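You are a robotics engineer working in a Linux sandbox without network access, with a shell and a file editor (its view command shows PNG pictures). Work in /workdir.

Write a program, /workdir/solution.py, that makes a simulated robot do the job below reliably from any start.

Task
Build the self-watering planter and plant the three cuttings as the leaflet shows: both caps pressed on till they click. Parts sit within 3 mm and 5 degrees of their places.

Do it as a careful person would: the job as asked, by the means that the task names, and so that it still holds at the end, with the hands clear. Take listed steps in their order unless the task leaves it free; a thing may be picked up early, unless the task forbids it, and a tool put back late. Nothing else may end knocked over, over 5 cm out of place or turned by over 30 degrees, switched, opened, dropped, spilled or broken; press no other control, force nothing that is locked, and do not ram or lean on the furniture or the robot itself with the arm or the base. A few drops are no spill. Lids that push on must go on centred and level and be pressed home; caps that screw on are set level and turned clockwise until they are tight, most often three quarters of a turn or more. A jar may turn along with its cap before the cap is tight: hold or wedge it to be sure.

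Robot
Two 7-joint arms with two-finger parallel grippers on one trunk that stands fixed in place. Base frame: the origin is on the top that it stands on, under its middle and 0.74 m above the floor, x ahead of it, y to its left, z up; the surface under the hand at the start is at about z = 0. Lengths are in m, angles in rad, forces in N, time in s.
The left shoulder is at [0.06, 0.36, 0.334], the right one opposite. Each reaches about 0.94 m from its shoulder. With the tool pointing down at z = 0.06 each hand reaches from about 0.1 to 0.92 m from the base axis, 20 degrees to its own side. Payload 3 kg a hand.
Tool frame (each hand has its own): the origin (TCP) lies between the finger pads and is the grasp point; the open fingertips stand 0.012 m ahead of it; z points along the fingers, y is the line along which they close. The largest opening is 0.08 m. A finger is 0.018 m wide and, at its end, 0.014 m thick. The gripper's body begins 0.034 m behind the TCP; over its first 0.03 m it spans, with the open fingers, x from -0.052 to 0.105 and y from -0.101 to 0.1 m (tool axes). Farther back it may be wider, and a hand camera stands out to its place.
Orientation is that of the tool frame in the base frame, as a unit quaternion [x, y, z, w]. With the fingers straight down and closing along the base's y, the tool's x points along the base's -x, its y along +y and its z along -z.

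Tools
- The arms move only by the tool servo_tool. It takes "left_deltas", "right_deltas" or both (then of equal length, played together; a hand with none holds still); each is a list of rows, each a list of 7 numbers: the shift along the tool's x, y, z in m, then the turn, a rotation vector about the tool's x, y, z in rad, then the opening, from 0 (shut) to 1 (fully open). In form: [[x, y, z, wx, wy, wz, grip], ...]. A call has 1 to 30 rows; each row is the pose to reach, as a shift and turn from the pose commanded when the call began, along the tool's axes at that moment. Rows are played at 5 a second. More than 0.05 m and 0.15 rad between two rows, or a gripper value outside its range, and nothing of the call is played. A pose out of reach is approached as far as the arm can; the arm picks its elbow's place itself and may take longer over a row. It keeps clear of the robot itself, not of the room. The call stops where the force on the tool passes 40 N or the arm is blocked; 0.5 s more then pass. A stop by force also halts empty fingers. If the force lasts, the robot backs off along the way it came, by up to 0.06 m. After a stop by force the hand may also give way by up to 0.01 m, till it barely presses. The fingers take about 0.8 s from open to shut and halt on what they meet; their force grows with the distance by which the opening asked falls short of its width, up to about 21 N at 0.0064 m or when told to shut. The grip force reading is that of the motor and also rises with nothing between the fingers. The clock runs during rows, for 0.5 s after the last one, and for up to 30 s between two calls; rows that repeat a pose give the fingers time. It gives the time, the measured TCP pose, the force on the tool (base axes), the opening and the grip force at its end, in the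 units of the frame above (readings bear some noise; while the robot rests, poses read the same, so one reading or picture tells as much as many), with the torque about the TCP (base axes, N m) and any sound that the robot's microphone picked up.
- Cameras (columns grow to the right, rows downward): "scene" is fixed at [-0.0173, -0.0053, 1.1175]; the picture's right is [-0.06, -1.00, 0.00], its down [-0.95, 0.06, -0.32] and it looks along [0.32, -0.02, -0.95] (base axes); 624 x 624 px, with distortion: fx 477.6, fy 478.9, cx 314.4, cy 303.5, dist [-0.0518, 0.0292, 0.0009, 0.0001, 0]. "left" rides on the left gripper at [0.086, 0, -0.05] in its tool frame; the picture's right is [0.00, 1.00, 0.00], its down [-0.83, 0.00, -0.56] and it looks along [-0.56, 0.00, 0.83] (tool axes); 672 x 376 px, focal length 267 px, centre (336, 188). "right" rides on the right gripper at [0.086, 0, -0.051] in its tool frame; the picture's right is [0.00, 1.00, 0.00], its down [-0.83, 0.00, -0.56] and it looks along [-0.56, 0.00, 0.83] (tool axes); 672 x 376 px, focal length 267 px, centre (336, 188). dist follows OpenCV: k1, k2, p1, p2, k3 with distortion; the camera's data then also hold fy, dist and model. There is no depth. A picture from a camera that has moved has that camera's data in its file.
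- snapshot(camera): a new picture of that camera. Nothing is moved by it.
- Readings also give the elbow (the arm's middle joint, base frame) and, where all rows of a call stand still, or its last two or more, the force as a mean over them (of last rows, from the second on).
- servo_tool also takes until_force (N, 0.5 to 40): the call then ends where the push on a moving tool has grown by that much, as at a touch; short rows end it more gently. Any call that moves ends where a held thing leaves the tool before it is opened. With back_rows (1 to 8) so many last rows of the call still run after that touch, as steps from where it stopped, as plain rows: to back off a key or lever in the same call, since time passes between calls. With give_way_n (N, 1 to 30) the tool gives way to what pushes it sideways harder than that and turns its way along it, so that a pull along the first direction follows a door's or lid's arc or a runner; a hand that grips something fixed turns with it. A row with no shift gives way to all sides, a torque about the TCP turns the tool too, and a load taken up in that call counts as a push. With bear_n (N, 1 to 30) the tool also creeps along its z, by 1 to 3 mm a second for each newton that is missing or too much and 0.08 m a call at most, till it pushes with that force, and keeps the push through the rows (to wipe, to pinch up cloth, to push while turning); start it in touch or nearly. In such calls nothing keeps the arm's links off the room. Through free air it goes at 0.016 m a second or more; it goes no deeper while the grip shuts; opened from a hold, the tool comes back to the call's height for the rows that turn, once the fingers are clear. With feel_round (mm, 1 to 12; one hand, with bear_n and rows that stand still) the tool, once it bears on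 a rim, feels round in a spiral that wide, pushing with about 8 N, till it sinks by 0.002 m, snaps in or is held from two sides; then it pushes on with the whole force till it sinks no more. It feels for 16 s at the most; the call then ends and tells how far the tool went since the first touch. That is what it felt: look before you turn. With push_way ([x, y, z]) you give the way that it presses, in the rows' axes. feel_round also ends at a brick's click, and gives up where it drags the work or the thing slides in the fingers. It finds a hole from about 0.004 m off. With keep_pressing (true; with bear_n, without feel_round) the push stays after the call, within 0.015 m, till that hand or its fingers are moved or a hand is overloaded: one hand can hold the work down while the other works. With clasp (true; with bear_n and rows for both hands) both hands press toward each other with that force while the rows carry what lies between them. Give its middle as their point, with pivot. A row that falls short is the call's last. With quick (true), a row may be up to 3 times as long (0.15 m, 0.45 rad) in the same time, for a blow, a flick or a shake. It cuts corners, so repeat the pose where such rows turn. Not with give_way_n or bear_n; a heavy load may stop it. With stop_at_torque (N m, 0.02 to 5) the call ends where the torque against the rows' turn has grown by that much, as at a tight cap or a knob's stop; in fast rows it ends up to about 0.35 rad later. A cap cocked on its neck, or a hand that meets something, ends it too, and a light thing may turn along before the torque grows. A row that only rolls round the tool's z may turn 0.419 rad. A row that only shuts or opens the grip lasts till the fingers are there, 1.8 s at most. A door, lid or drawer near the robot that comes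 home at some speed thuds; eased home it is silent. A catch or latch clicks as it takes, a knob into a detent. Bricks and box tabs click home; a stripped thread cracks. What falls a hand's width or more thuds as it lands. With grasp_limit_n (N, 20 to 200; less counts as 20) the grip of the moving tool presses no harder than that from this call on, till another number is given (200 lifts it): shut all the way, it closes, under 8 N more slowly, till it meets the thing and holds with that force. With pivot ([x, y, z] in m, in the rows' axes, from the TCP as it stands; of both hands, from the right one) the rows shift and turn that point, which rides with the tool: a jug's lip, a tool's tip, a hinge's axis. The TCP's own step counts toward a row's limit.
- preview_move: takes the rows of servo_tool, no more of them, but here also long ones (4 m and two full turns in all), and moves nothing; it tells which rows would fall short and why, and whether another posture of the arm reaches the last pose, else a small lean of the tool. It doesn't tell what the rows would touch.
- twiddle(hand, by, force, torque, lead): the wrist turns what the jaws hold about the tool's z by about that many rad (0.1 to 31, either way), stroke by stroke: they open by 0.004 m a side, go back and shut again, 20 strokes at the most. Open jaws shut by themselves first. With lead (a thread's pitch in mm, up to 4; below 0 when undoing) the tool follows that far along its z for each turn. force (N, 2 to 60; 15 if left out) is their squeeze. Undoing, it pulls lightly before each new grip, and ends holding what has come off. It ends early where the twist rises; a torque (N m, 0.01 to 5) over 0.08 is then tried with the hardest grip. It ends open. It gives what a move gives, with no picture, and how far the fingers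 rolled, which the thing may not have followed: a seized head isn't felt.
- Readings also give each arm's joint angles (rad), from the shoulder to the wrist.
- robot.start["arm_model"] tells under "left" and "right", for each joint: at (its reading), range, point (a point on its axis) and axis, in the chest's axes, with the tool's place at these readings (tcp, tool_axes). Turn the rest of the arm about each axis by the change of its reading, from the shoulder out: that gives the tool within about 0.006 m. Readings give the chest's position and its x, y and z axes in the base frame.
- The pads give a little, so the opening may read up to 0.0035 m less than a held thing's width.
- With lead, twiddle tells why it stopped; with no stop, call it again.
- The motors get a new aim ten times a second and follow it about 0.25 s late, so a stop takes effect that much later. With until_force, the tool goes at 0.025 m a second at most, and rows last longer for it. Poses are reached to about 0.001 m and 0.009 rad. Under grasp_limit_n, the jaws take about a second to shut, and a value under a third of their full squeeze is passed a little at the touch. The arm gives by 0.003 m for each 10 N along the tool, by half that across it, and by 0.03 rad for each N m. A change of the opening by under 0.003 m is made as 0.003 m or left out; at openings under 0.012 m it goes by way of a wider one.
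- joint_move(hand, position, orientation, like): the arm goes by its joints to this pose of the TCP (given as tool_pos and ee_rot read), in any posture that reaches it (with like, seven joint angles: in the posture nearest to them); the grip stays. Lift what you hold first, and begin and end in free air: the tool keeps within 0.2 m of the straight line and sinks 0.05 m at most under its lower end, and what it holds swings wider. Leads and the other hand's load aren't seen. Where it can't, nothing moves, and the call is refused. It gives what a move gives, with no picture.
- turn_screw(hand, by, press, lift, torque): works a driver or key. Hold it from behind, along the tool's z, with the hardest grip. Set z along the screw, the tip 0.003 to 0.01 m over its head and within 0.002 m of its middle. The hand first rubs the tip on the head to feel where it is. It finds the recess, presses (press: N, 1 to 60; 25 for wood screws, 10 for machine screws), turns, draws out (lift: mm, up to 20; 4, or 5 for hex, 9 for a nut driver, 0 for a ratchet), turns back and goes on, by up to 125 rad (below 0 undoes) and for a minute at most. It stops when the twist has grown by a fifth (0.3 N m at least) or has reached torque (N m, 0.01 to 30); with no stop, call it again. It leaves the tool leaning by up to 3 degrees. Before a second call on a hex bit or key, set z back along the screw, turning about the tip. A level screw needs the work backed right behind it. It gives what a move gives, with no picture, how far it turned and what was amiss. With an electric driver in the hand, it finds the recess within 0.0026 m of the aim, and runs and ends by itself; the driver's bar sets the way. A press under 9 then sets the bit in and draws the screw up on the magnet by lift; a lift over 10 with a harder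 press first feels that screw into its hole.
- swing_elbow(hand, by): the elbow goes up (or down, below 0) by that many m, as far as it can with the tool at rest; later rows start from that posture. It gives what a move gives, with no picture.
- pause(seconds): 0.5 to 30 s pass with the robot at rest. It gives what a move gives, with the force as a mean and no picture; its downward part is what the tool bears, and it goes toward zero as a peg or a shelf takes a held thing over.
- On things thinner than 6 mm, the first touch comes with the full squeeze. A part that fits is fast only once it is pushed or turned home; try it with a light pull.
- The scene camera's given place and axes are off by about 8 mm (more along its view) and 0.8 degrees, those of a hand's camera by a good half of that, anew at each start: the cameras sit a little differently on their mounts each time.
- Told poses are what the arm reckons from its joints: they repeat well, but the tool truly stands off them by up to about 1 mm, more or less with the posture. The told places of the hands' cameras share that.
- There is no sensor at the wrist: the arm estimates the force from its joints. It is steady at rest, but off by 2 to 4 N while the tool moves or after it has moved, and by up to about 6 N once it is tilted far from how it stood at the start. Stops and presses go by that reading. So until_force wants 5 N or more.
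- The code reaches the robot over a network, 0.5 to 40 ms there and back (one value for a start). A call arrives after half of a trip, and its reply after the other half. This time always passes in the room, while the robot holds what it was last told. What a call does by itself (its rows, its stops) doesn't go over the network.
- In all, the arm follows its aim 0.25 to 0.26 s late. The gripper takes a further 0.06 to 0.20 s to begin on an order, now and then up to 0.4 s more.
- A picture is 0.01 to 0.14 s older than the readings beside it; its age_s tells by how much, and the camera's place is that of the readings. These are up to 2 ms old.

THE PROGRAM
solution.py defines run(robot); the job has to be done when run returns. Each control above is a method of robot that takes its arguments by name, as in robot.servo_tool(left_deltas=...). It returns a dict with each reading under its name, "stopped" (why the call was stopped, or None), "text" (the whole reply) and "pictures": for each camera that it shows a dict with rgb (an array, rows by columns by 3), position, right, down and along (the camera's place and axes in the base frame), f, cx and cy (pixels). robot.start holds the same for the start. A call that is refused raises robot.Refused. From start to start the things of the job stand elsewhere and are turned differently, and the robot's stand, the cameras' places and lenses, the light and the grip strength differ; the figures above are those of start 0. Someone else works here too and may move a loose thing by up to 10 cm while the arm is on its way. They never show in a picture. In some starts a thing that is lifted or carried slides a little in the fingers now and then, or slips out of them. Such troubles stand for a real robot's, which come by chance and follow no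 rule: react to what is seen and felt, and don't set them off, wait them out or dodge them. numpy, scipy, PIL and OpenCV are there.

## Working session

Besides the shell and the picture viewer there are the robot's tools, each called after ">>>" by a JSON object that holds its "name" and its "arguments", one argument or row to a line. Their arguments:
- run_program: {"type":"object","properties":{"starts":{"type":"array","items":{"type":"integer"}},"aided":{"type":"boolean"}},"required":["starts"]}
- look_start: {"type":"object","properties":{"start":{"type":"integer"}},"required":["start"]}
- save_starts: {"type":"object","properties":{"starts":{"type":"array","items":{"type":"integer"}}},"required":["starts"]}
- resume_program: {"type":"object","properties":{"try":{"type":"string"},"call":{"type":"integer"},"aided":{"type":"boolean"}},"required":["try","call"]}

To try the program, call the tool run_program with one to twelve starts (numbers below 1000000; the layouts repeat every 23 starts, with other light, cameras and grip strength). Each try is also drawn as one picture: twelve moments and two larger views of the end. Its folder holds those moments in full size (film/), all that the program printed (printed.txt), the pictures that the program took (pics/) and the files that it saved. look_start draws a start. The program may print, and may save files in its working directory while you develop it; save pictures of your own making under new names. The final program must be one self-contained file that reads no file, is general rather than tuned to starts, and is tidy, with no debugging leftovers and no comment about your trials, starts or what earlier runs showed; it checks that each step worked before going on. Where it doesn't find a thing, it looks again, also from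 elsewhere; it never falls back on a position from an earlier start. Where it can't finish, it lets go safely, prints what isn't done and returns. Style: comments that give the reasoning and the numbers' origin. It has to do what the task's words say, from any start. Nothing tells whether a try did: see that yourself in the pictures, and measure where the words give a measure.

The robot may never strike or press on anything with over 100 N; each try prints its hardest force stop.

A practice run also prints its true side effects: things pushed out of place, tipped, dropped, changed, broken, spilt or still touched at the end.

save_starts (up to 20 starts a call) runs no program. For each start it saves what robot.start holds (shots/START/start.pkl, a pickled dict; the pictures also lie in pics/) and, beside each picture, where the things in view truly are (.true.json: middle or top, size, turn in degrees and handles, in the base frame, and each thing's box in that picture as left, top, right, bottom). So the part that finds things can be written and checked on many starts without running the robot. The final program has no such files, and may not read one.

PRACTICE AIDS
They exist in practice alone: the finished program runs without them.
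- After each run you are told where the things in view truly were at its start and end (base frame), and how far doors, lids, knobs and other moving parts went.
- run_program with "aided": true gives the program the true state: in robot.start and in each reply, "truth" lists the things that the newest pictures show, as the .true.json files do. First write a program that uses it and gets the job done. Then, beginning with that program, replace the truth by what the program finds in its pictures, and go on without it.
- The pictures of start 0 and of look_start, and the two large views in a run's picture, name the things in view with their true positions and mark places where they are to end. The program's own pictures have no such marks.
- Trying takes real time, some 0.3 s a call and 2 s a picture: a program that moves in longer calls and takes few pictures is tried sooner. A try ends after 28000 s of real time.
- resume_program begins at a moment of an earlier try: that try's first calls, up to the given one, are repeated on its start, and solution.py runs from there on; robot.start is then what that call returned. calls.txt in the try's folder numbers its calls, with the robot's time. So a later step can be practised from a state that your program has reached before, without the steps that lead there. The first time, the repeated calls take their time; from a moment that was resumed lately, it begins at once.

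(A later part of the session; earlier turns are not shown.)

View /tmp/m0.jpg

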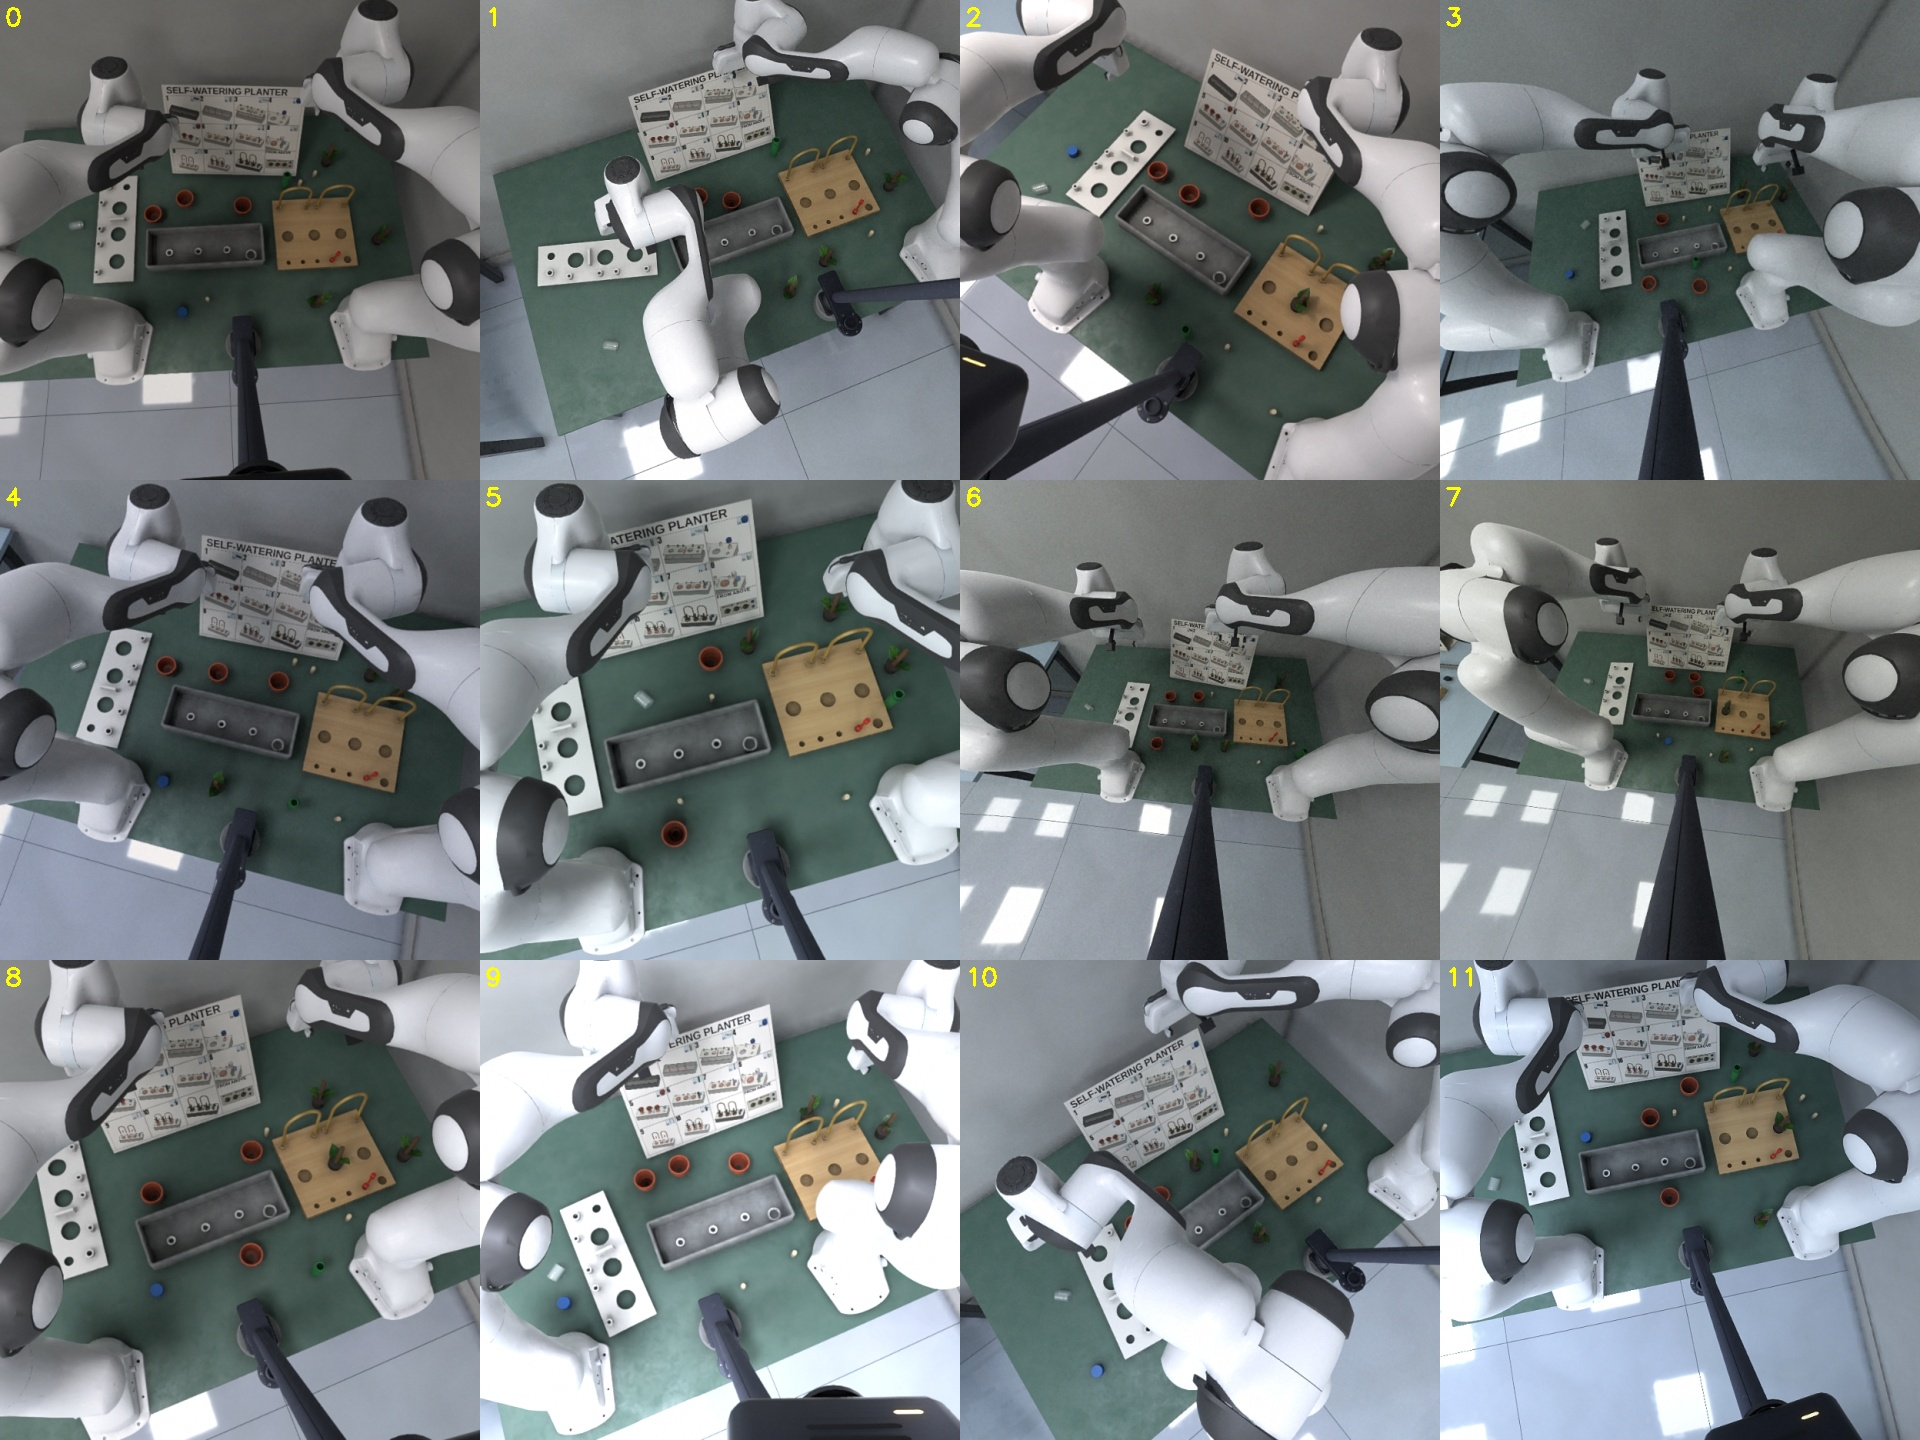

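View /tmp/m1.jpg

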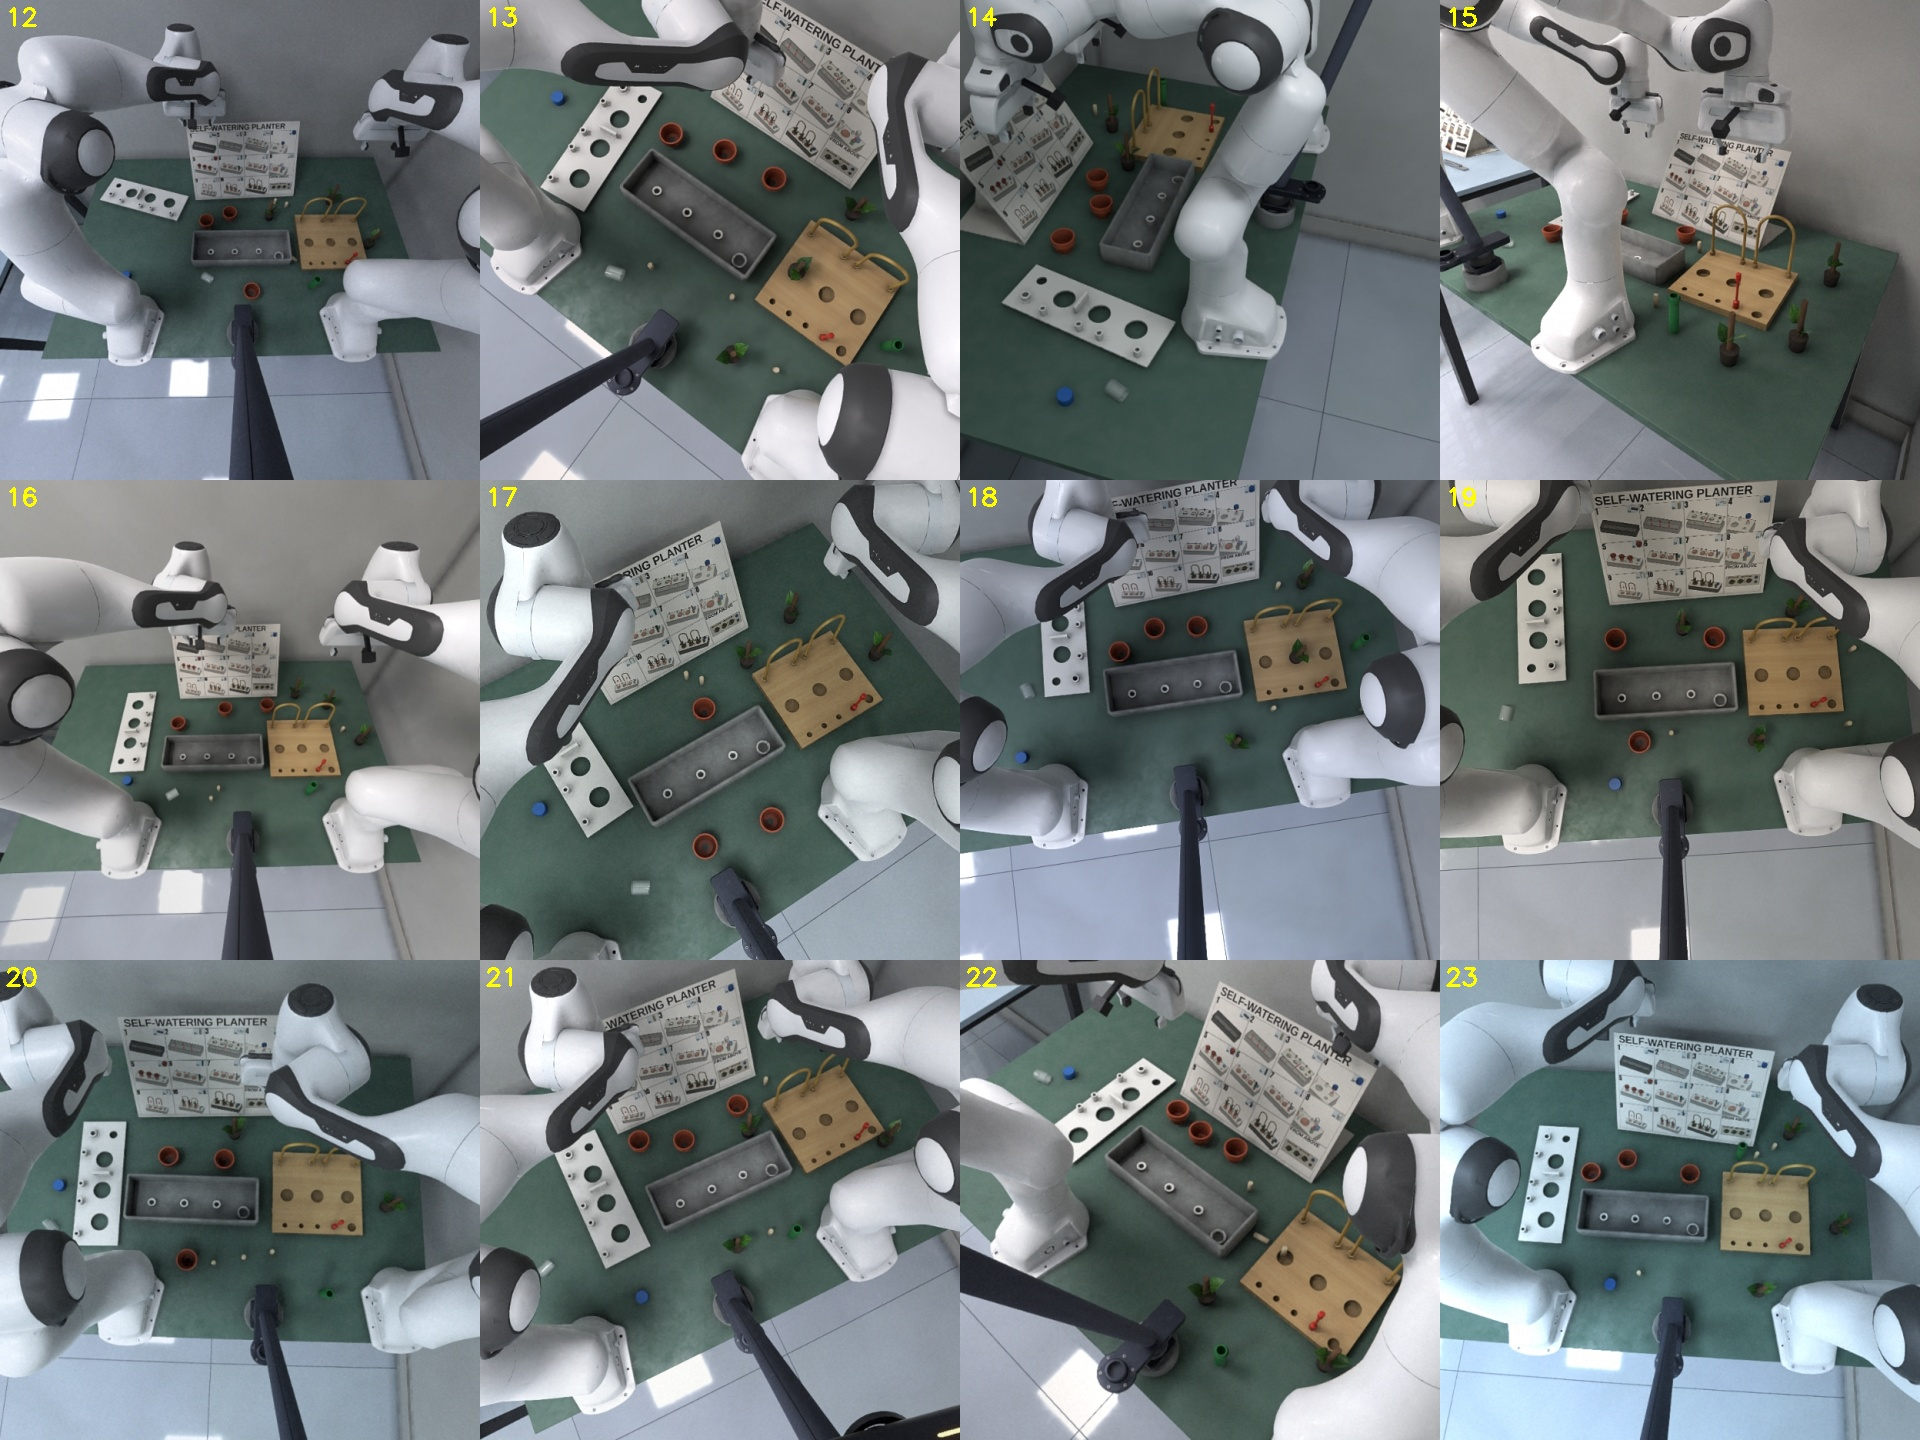

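```bash
mkdir -p /workdir/dev; cd /workdir; cat > dev/base.py <<'E'
import numpy as np, cv2, pickle, json
from scipy.spatial.transform import Rotation as Rot
DOWN=np.array([[-1.,0,0],[0,1,0],[0,0,-1]])
def Rz(a): return Rot.from_rotvec([0,0,a]).as_matrix()
def Ry(a): return Rot.from_rotvec([0,a,0]).as_matrix()
def Rx(a): return Rot.from_rotvec([a,0,0]).as_matrix()
CAMP=np.array([.086,0,-.0503])
class A:
    def __init__(s,robot,side):
        s.r=robot;s.side=side;s.read(robot.start);s.g=min(1,s.last[side+'_gripper_width']/.08)
    def read(s,o):
        s.last=o
        s.p=np.array(o[s.side+'_tool_pos']);s.R=Rot.from_quat(o[s.side+'_ee_rot']).as_matrix()
    def go(s,p=None,R=None,g=None,step=.045,rs=.14,hold=0,**kw):
        p=s.p if p is None else np.array(p,float);R=s.R if R is None else R
        if g is not None: s.g=g
        while True:
            d=s.R.T@(p-s.p);w=Rot.from_matrix(s.R.T@R).as_rotvec()
            n=max(1,int(np.ceil(max(np.linalg.norm(d)/step,np.linalg.norm(w)/rs))))
            rows=[[*(d*k/n),*(w*k/n),s.g] for k in range(1,n+1)]
            rows+= [rows[-1]]*hold
            rows=[[float(x) for x in r] for r in rows]
            o=s.r.servo_tool(**{s.side+'_deltas':rows[:30]},**kw);s.read(o)
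            if o['stopped']: print('STOP',o['stopped'])
            if len(rows)<=30 or o['stopped']: return o
    def view(s,target,dist,R,**kw):
        al=R@np.array([-.5635,0,.8261])
        return s.go(np.array(target)-al*dist-R@CAMP,R,**kw)
    def snap(s,name,cam=None):
        o=s.r.snapshot(camera=cam or s.side);pic=o['pictures'][cam or s.side]
        pickle.dump(dict(pic=pic,truth=o.get('truth'),p=s.p,R=s.R),open(name+'.pkl','wb'))
        cv2.imwrite(name+'.png',pic['rgb'][...,::-1]);return o
E
cat > dev/e1.py <<'E'
def run(robot):
    import time
    L=A(robot,'left');R=A(robot,'right')
    print([m for m in dir(robot) if not m.startswith('_')])
    t=time.time()
    o=R.go([.45,-.45,.38]);print(o['text']);print(o.keys(),o['pictures'].keys(),time.time()-t)
    Rl=Ry(-.6)@DOWN
    L.go([.40,.2,.33],Rl)
    k=0
    for z,x in ((.19,.635),(.11,.60),(.04,.572)):
        for y in (.1,-.1):
            t=time.time()
            o=L.view([x,y,z],.16,Ry(-.6 if z>.05 else -.4)@DOWN);print(L.p,o['time_s'],time.time()-t);t=time.time()
            o=L.snap(f'leaf{k}');k+=1;print(time.time()-t)
    print(o['text'])
    L.go([.35,.1,.3],DOWN)
    for n,tg,d in (('trough',[.295,.1,.03],.25),('deck',[.385,.39,.02],.25)):
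        L.view(tg,d,Ry(.5)@DOWN);o=L.snap(n+'_top')
        L.view(tg,d,Ry(-.2)@DOWN);o=L.snap(n+'_obl')
    print(o['truth'])
E
cat dev/base.py dev/e1.py > solution.py
```

```text
(no output)
```

>>> {"name": "run_program", "arguments": {
  "starts": [0],
  "aided": true
}}

```text
start 0: the program ran to its end; ended at 22 s after 23 calls; force stops 0; side effects: none; picture: runs/004_start0/film.png
truly, at the start (base frame, m): planter deck middle [0.385, 0.39, 0.018], turned 0.0 degrees; wick middle [0.535, -0.271, 0.018], turned -102.0 degrees; inner pot middle [0.413, 0.265, 0.02], turned 162.0 degrees; pothos cutting middle [0.297, -0.449, 0.06], turned -25.0 degrees; wick middle [0.136, 0.099, 0.018], turned 10.0 degrees; inner pot middle [0.461, 0.163, 0.02], turned -11.0 degrees; pothos cutting middle [0.11, -0.223, 0.06], turned 83.0 degrees; wick middle [0.504, -0.218, 0.018], turned -107.0 degrees; inner pot middle [0.426, -0.023, 0.02], turned 39.0 degrees; pothos cutting middle [0.581, -0.32, 0.06], turned -90.0 degrees; gauge tube middle [0.5, -0.167, 0.048], turned 111.0 degrees; gauge float middle [0.235, -0.29, 0.058], turned -90.0 degrees; cane arch middle [0.415, -0.183, 0.092], turned -90.0 degrees; cane arch middle [0.415, -0.308, 0.092], turned -90.0 degrees; filler cap middle [0.102, 0.176, 0.01], turned -109.0 degrees; gauge cap middle [0.397, 0.52, 0.015], turned 97.0 degrees
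truly, at the end (base frame, m): planter deck middle [0.385, 0.39, 0.018], turned 0.0 degrees; wick middle [0.535, -0.271, 0.018], turned -102.0 degrees; inner pot middle [0.413, 0.265, 0.02], turned 162.0 degrees; pothos cutting middle [0.297, -0.449, 0.06], turned -25.0 degrees; wick middle [0.136, 0.099, 0.018], turned 10.0 degrees; inner pot middle [0.461, 0.163, 0.02], turned -11.0 degrees; pothos cutting middle [0.11, -0.223, 0.06], turned 83.0 degrees; wick middle [0.504, -0.218, 0.018], turned -107.0 degrees; inner pot middle [0.426, -0.023, 0.02], turned 39.0 degrees; pothos cutting middle [0.581, -0.32, 0.06], turned -90.0 degrees; gauge tube middle [0.5, -0.167, 0.048], turned 111.0 degrees; gauge float middle [0.235, -0.29, 0.058], turned -90.0 degrees; cane arch middle [0.415, -0.183, 0.092], turned -90.0 degrees; cane arch middle [0.415, -0.308, 0.092], turned -90.0 degrees; filler cap middle [0.102, 0.176, 0.01], turned -109.0 degrees; gauge cap middle [0.397, 0.52, 0.015], turned 97.0 degrees
16
[0.5506 0.0999 0.1747] 8.7 0.8939840793609619
0.33927011489868164
[ 0.5501 -0.1004  0.1737] 10.3 0.8727149963378906
0.3587467670440674
[0.5366 0.1001 0.115 ] 11.8 0.9023795127868652
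0.5521008968353271
[ 0.5386 -0.099   0.1133] 14.1 1.2060608863830566
0.35854125022888184
taken
[{'name': 'planter deck', 'centre': [0.385, 0.39, 0.018], 'size': [0.36, 0.125, 0.036], 'yaw': 0.0, 'tilt': 0, 'foot_top_z': [0.0, 0.036]}, {'name': 'wick', 'centre': [0.535, -0.271, 0.018], 'size': [0.012, 0.012, 0.036], 'yaw': -102.0, 'tilt': 0, 'foot_top_z': [0.0, 0.036]}, {'name': 'inner pot', 'centre': [0.413, 0.265, 0.02], 'size': [0.056, 0.056, 0.04], 'yaw': 162.0, 'tilt': 0, 'foot_top_z': [0.0, 0.04]}, {'name': 'pothos cutting', 'centre': [0.297, -0.449, 0.06], 'size': [0.074, 0.04, 0.12], 'yaw': -25.0, 'tilt': 0, 'foot_top_z': [0.0, 0.12]}, {'name': 'wick', 'centre': [0.136, 0.099, 0.018], 'size': [0.012, 0.012, 0.036], 'yaw': 10.0, 'tilt': 0, 'foot_top_z': [0.0, 0.036]}, {'name': 'inner pot', 'centre': [0.461, 0.163, 0.02], 'size': [0.056, 0.056, 0.04], 'yaw': -11.0, 'tilt': 0, 'foot_top_z': [0.0, 0.04]}, {'name': 'pothos cutting', 'centre': [0.11, -0.223, 0.06], 'size': [0.074, 0.04, 0.12], 'yaw': 83.0, 'tilt': 0, 'foot_top_z': [0.0, 0.12]}, {'name': 'wick', 'centre': [0.504, -0.218, 0.018], 'size': [0.012, 0.012, 0.036], 'yaw': -107.0, 'tilt': 0, 'foot_top_z': [0.0, 0.036]}, {'name': 'inner pot', 'centre': [0.426, -0.023, 0.02], 'size': [0.056, 0.056, 0.04], 'yaw': 39.0, 'tilt': 0, 'foot_top_z': [0.0, 0.04]}, {'name': 'pothos cutting', 'centre': [0.581, -0.32, 0.06], 'size': [0.074, 0.04, 0.12], 'yaw': -90.0, 'tilt': 0, 'foot_top_z': [0.0, 0.12]}, {'name': 'gauge tube', 'centre': [0.5, -0.167, 0.048], 'size': [0.028, 0.028, 0.095], 'yaw': 111.0, 'tilt': 0, 'foot_top_z': [0.0, 0.095]}, {'name': 'gauge float', 'centre': [0.235, -0.29, 0.058], 'size': [0.014, 0.014, 0.105], 'yaw': -90.0, 'tilt': 0, 'foot_top_z': [0.005, 0.11]}, {'name': 'cane arch', 'centre': [0.415, -0.183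, 0.092], 'size': [0.1, 0.008, 0.175], 'yaw': -90.0, 'tilt': 0, 'foot_top_z': [0.005, 0.18]}, {'name': 'cane arch', 'centre': [0.415, -0.308, 0.092], 'size': [0.1, 0.008, 0.175], 'yaw': -90.0, 'tilt': 0, 'foot_top_z': [0.005, 0.18]}, {'name': 'filler cap', 'centre': [0.102, 0.176, 0.01], 'size': [0.032, 0.032, 0.02], 'yaw': -109.0, 'tilt': 0, 'foot_top_z': [0.0, 0.02]}, {'name': 'gauge cap', 'centre': [0.397, 0.52, 0.015], 'size': [0.03, 0.03, 0.038], 'yaw': 97.0, 'tilt': 90, 'foot_top_z': [0.0, 0.03]}]
```

```bash
cd /workdir/runs/004_start0; ls . pics film; head -c 2500 printed.txt; cat calls.txt | head -8 | cut -c1-200; python3 -c "
import cv2,numpy as np
ims=[cv2.imread(f'leaf{k}.png')[::-1,::-1] for k in range(6)]
cv2.imwrite('/tmp/a.png',cv2.resize(np.vstack([np.hstack(ims[0:2]),np.hstack(ims[2:4]),np.hstack(ims[4:6])]),None,fx=1.4,fy=1.4,interpolation=cv2.INTER_CUBIC))
"
```

```text
.:
calls.txt
deck_obl.pkl
deck_obl.png
deck_top.pkl
deck_top.png
film
film.png
leaf0.pkl
leaf0.png
leaf1.pkl
leaf1.png
leaf2.pkl
leaf2.png
leaf3.pkl
leaf3.png
leaf4.pkl
leaf4.png
leaf5.pkl
leaf5.png
pics
printed.txt
solution.py
trough_obl.pkl
trough_obl.png
trough_top.pkl
trough_top.png

film:
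00_0s.png
01_0s.png
02_6s.png
03_6s.png
04_6s.png
05_12s.png
06_12s.png
07_18s.png
08_18s.png
09_18s.png
10_22s.png
11_22s.png

pics:
000_left.json
000_left.png
000_right.json
000_right.png
000_scene.json
000_scene.png
005_left.json
005_left.png
007_left.json
007_left.png
009_left.json
009_left.png
011_left.json
011_left.png
014_left.json
014_left.png
016_left.json
016_left.png
020_left.json
020_left.png
022_left.json
022_left.png
024_left.json
024_left.png
026_left.json
026_left.png
['Refused', 'start']
time_s: 2.3
left_tool_pos: [0.506, 0.23, 0.2902]
left_ee_rot: [0.0, 1.0, 0.0, 0.0]
left_force: [0.4, 0.3, -0.9]
left_wrist_torque: [0.02, 0.05, -0.01]
left_gripper_width: 0.08
left_finger_force: 0.1
left_joint angles: [0.18, -0.197, 0.101, 2.407, 0.024, 0.93, 0.265]
left_elbow: [0.077, 0.349, 0.66]
right_tool_pos: [0.4511, -0.4496, 0.3808]
right_ee_rot: [0.0, 1.0, 0.0, -0.001]
right_force: [1.1, -0.7, 0.8]
right_wrist_torque: [0.03, 0.18, -0.11]
right_gripper_width: 0.08
right_finger_force: 0.1
right_joint angles: [-0.056, -0.49, -0.15, 2.431, -0.075, 1.199, -0.159]
right_elbow: [-0.0172, -0.368, 0.6512]
right joints allow a turn about the tool's z of: [3.316, -4.363]
chest position: [0.0001, -0.0001, 0.3339]
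chest axes: [[1.0, 0.0, 0.0], [0.0, 1.0, 0.0], [0.0, 0.0, 1.0]]
dict_keys(['stopped', 'text', 'time_s', 'left_tool_pos', 'left_ee_rot', 'left_force', 'left_wrist_torque', 'left_gripper_width', 'left_finger_force', 'left_joint angles', 'left_elbow', 'right_tool_pos', 'right_ee_rot', 'right_force', 'right_wrist_torque', 'right_gripper_width', 'right_finger_force', 'right_joint angles', 'right_elbow', "right joints allow a turn about the tool's z of", 'chest position', 'chest axes', 'truth', 'pictures']) dict_keys([]) 1.1142377853393555
[0.5858 0.099  0.2538] 5.7 0.8692357540130615
0.5458564758300781
[ 0.5846 -0.0995  0.2561] 7.2 0.7954204082489014
0.37175846099853516
[0.5506 0.0999 0.1747] 8.7 0.8939840793609619
0.33927011489868164
[ 0.5501 -0.1004  0.1737] 10.3 0.8727149963378906
0.3587467670440674
[0.5366 0.1001 0.115 ] 11.8 0.9023795127868652
0.5521008968353271
[ 0.5386 -0.099   0.1133] 14.1 1.2060608863830566
0.35854125022888184
taken
[{'name': 'planter deck', 'centre': [0.385, 0.39, 0.018], 'size': [0.36, 0.125, 0.036], 'yaw': 0.0, 'tilt': 0, 'foot_top_z': [0.0, 0.036]}, {'name': 'wick', 'centre': [0.535, -0.271, 0.018], 'size': [0.012, 0.012, 0.036], 'yaw': -102.0, 'tilt': 0, 'foot_top_z': [0.0, 0.036]}, {'name': 'inner pot', 'centre': [0.413, 0.265, 0.02], 'size': [0.056, 0.056, 0.04], 'yaw': 162.0, 'tilt': 0, 'foot_top_z': [0.0, 0.04]}, {'name': 'pothos cutting', 'centre': [0.297, -0.449, 0.06], 'size': [0.074, 0.04, 0.12], 'yaw': -25.0, 'tilt': 0, 'foot_top_z': [0.0, 0.12]}, {'name': 'wick', 'centre': [0.136, 0.099, 0.018], 'size': [0.012, 0.012, 0.036], 'yaw': 10.0, 'tilt': 0, 'foot_top_z': [0.0, 0.036]}, {'name': 'inner pot', 'centre': [0.461, 0.163, 0.02], 'size': [0.056, 0.056, 0.04], 'yaw': -11.0, 'tilt': 0, 'foot_top_1 2.3 s servo_tool
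2 3.9 s servo_tool
3 5.7 s servo_tool
4 5.7 s snapshot
5 7.2 s servo_tool
6 7.2 s snapshot
7 8.7 s servo_tool
8 8.8 s snapshot
```

View /tmp/a.png

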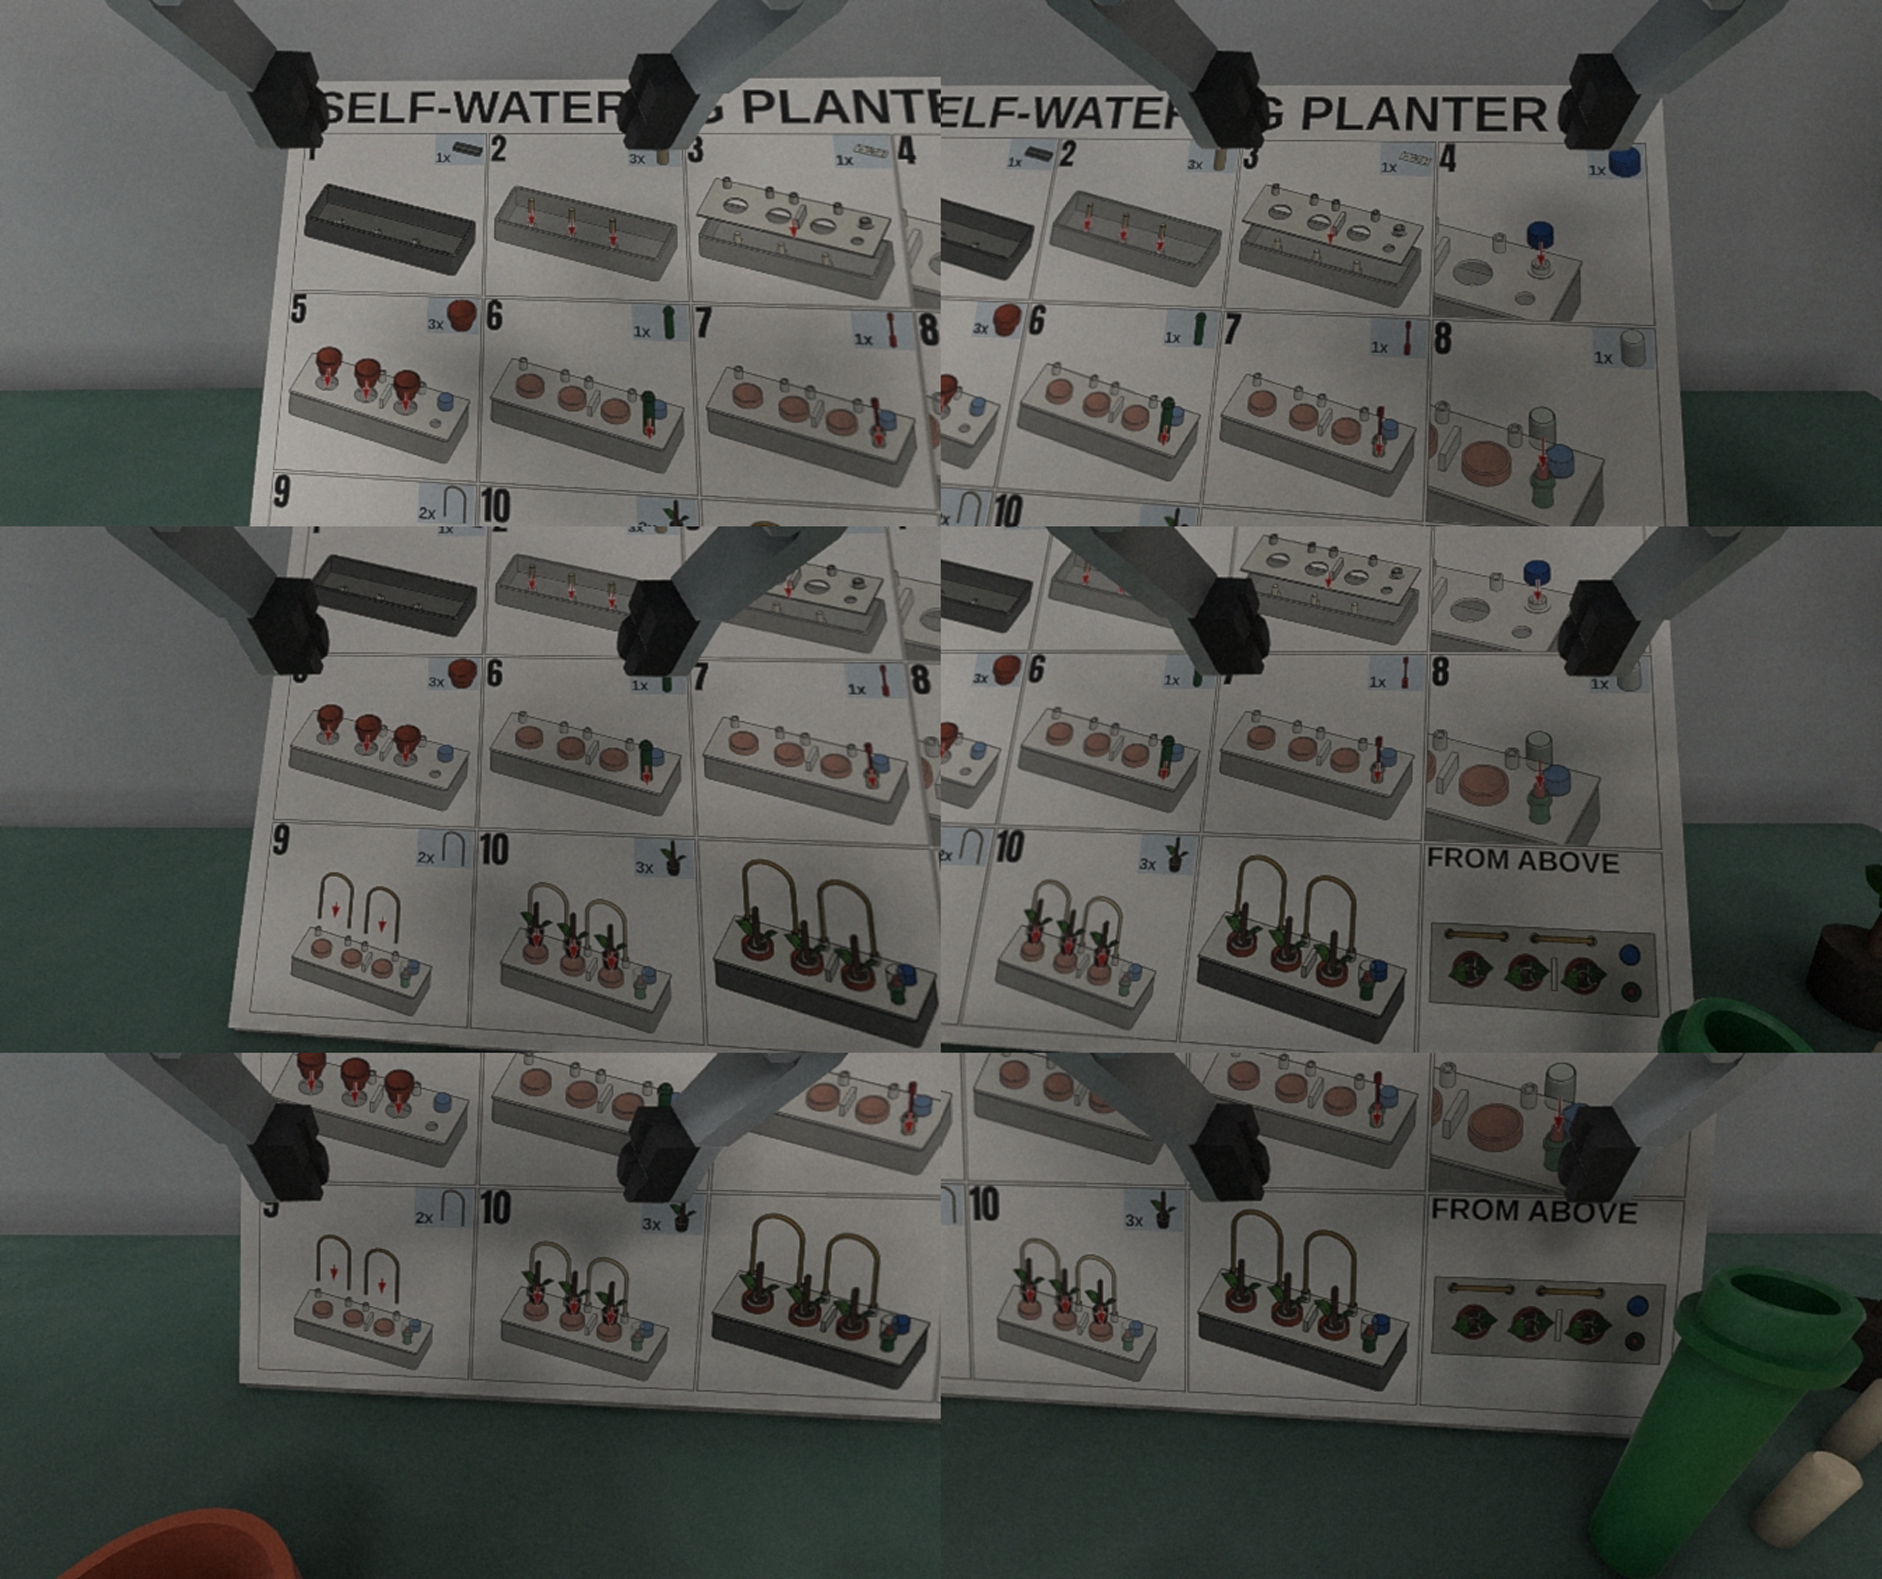

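```bash
cd /workdir/runs/004_start0; python3 -c "
import cv2,numpy as np
ims=[cv2.imread(f'{k}.png') for k in ('trough_top','trough_obl','deck_top','deck_obl')]
cv2.imwrite('/tmp/a.png',cv2.resize(np.vstack([np.hstack(ims[0:2]),np.hstack(ims[2:4])]),None,fx=1.3,fy=1.3,interpolation=cv2.INTER_CUBIC))
"
```

```text
(no output)
```

View /tmp/a.png

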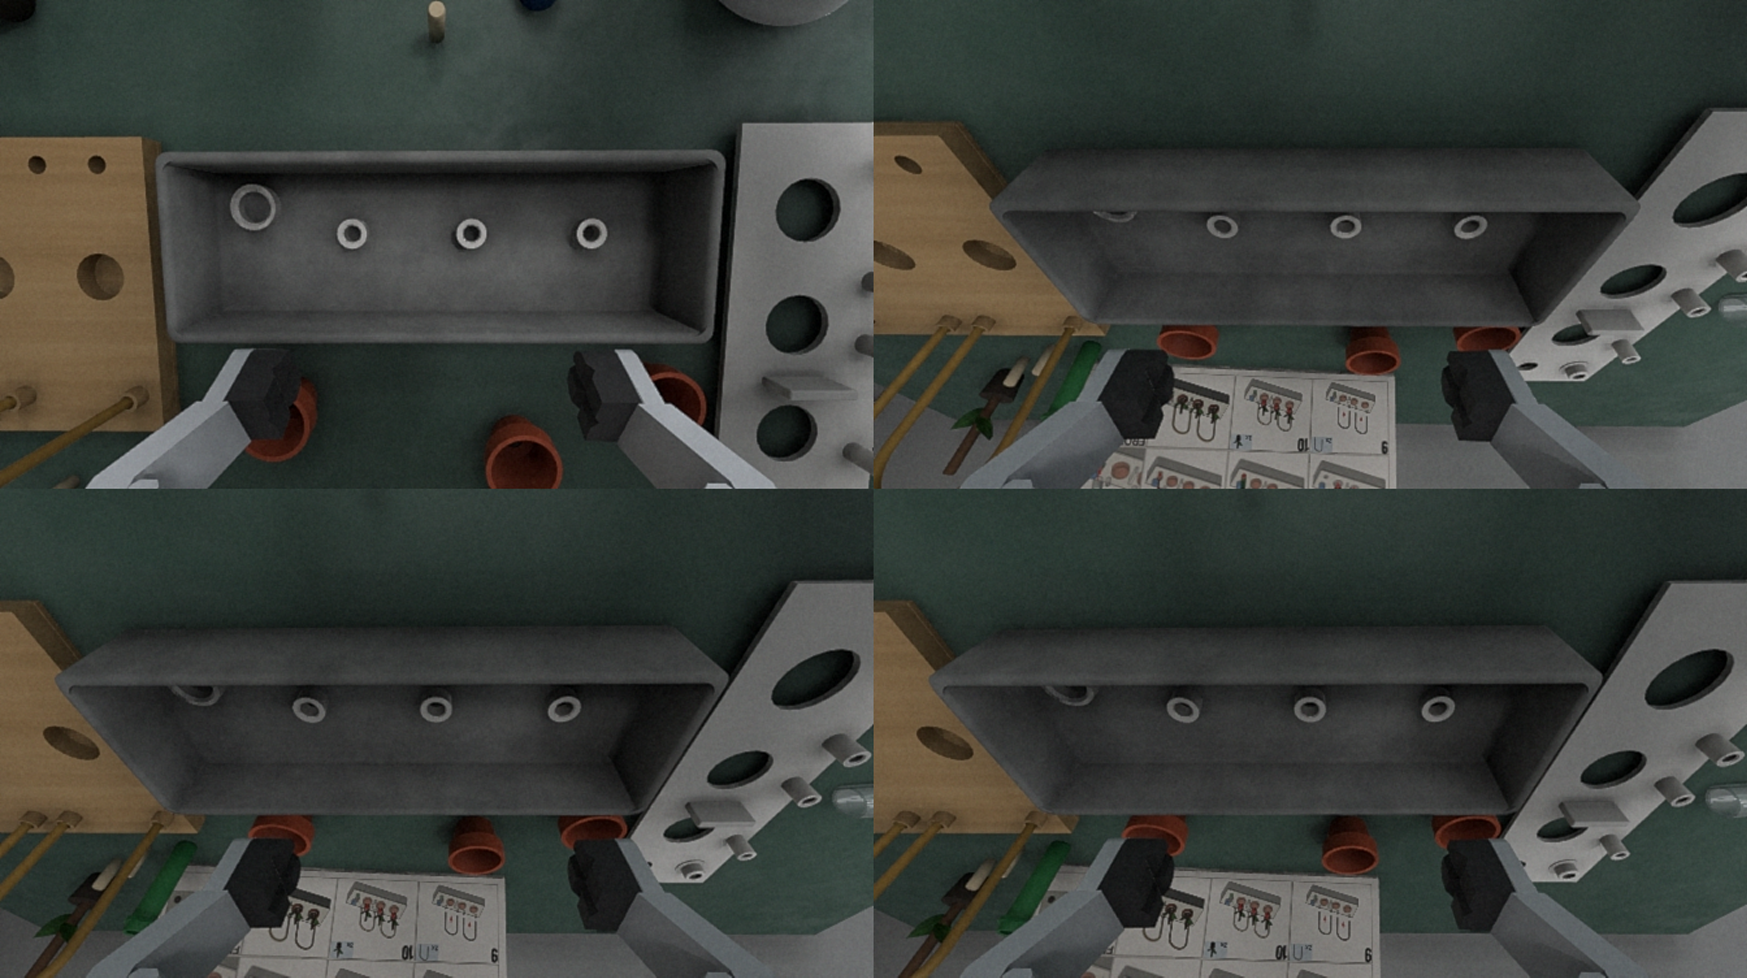

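```bash
cd /workdir/runs/004_start0; cat calls.txt | tail -12; python3 -c "
import pickle,numpy as np
from scipy.spatial.transform import Rotation as R
for k in ('trough_top','trough_obl','deck_top','deck_obl'):
    d=pickle.load(open(k+'.pkl','rb'));print(k,d['p'],R.from_matrix(d['R']).as_quat().round(3),d['pic']['position'])
"; ls -la /workdir /workdir/runs /workdir/pics
```

```text
12 11.8 s snapshot
13 14.1 s servo_tool
14 14.1 s snapshot
15 16.3 s servo_tool
16 18.4 s servo_tool
17 18.4 s snapshot
18 19.9 s servo_tool
19 19.9 s snapshot
20 20.8 s servo_tool
21 20.8 s snapshot
22 21.5 s servo_tool
23 21.5 s snapshot
trough_top [0.3211 0.099  0.1937] [ 0.     0.969  0.001 -0.247] [0.2697 0.0987 0.2794]
trough_obl [0.21   0.1005 0.1718] [ 0.     0.995 -0.003  0.101] [0.1156 0.1007 0.2039]
deck_top [0.228  0.1263 0.1734] [ 0.002  0.998 -0.001  0.068] [0.1357 0.1265 0.2117]
deck_obl [0.2279 0.1259 0.1733] [0.002 0.998 0.    0.069] [0.1356 0.126  0.2116]
/workdir:
total 36
drwxr-xr-x  7 agent agent 4096 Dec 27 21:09 .
drwxr-xr-x 22 root  root  4096 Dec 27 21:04 ..
drwxr-xr-x  2 agent agent 4096 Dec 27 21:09 dev
drwxr-xr-x  2 agent agent 4096 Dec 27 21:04 pics
drwxr-xr-x  4 agent agent 4096 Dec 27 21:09 runs
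drwxr-xr-x 30 agent agent 4096 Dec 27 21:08 shots
-rw-r--r--  1 agent agent 2513 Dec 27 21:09 solution.py
drwxr-xr-x  3 agent agent 4096 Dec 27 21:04 start0
-rw-r--r--  1 agent agent  782 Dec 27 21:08 tab.py

/workdir/pics:
total 8
drwxr-xr-x 2 agent agent 4096 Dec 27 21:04 .
drwxr-xr-x 7 agent agent 4096 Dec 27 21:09 ..

/workdir/runs:
total 16
drwxr-xr-x 4 agent agent 4096 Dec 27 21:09 .
drwxr-xr-x 7 agent agent 4096 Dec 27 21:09 ..
drwxr-xr-x 3 agent agent 4096 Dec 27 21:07 002_start1
drwxr-xr-x 4 agent agent 4096 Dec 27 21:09 004_start0
```

View /workdir/runs/004_start0/film.png

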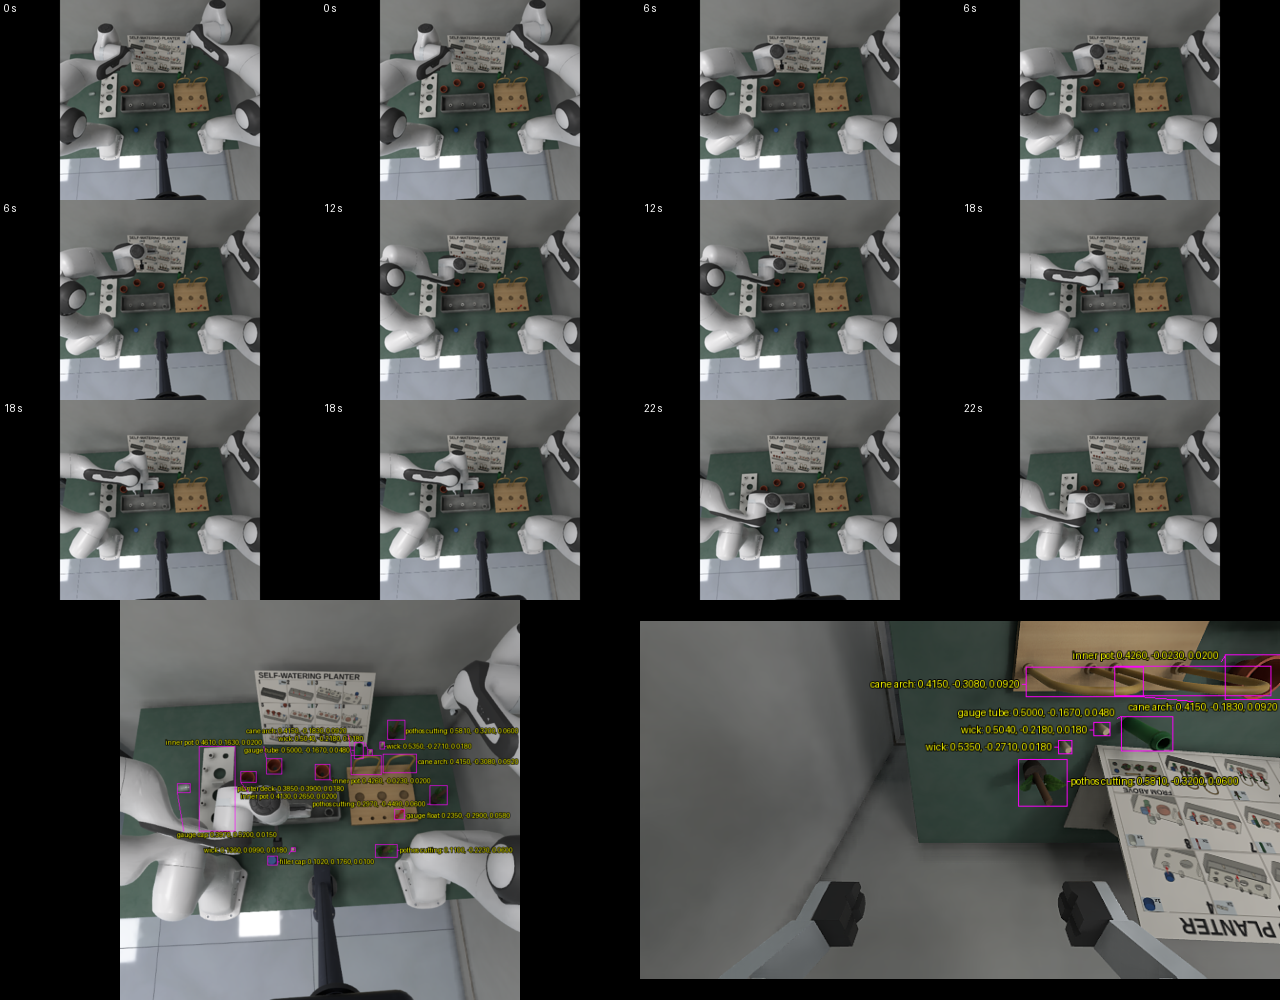

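```bash
cd /workdir; cat > dev/e2.py <<'E'
def look_R(pos,target,up=(0,0,1)):
    # tool rotation so that camera looks from pos to target with tool x side up-ish/down-ish
    al=np.array(target,float)-pos;al/=np.linalg.norm(al)
    dn=np.array(up,float);dn=dn-al*(dn@al);dn/=np.linalg.norm(dn)
    rt=np.cross(dn,al)
    C=np.array([[0,1,0],[-.8261,0,-.5635],[-.5635,0,.8261]])
    R=np.array([rt,dn,al]).T@C
    return pos-R@CAMP,R
def brief(o,side):
    return [l for l in o['text'].split('\n') if not any(l.startswith(k) for k in ('time','left_','right_','chest'))],o[side+'_tool_pos'],o[side+'_joint angles']
def run(robot):
    L=A(robot,'left');R=A(robot,'right')
    def prev(a,p,Rm):
        d=a.R.T@(np.array(p)-a.p);w=Rot.from_matrix(a.R.T@Rm).as_rotvec()
        o=robot.preview_move(**{a.side+'_deltas':[[*map(float,d),*map(float,w),1.]]})
        print('PREV',p,{k:v for k,v in o.items() if k not in('pictures','truth')})
    prev(L,[.4,.3,.1],DOWN);prev(L,[.25,.36,.05],DOWN);prev(L,[.2,.36,.05],Ry(.7)@DOWN);prev(L,[.1,-.2,.05],DOWN);prev(L,[.9,0,.05],DOWN)
    # photograph the right hand with the left camera
    R.go([.42,-.08,.27],DOWN)
    def jm(a,p,Rm,**kw):
        try:
            o=robot.joint_move(hand=a.side,position=[float(x) for x in p],orientation=[float(x) for x in Rot.from_matrix(Rm).as_quat()],**kw);a.read(o);print('JM',np.round(p,3),brief(o,a.side),o['time_s'])
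        except robot.Refused as e: print('REF',e)
    p,Rm=look_R(np.array([.42,.22,.33]),[.42,-.08,.33]);jm(L,p,Rm)
    for k,yaw in enumerate((0,np.pi/2,np.pi*.9,np.pi/2,0,-np.pi/2)):
        o=R.go(R=Rz(yaw)@DOWN);print(brief(o,'right'));o=L.snap(f'hand{k}');pickle.dump((R.p,R.R),open(f'hand{k}_r.pkl','wb'))
    R.go(g=0,hold=5);L.snap('hand6');R.snap('shut');R.go(g=1,hold=5);R.snap('open')
    jm(L,[.45,.3,.35],DOWN)
    R.go([.42,-.36,.3],DOWN)
    for p,t in (([.36,-.36,.3],0),([.3,-.36,.3],0),([.25,-.36,.3],0),([.25,-.36,.25],.5),([.22,-.36,.2],.7),([.18,-.36,.2],.9),([.4,-.36,.3],0)):
        o=R.go(p,Ry(t)@DOWN);print(p,t,brief(o,'right'))
E
cat dev/base.py dev/e2.py > solution.py
```

```text
(no output)
```

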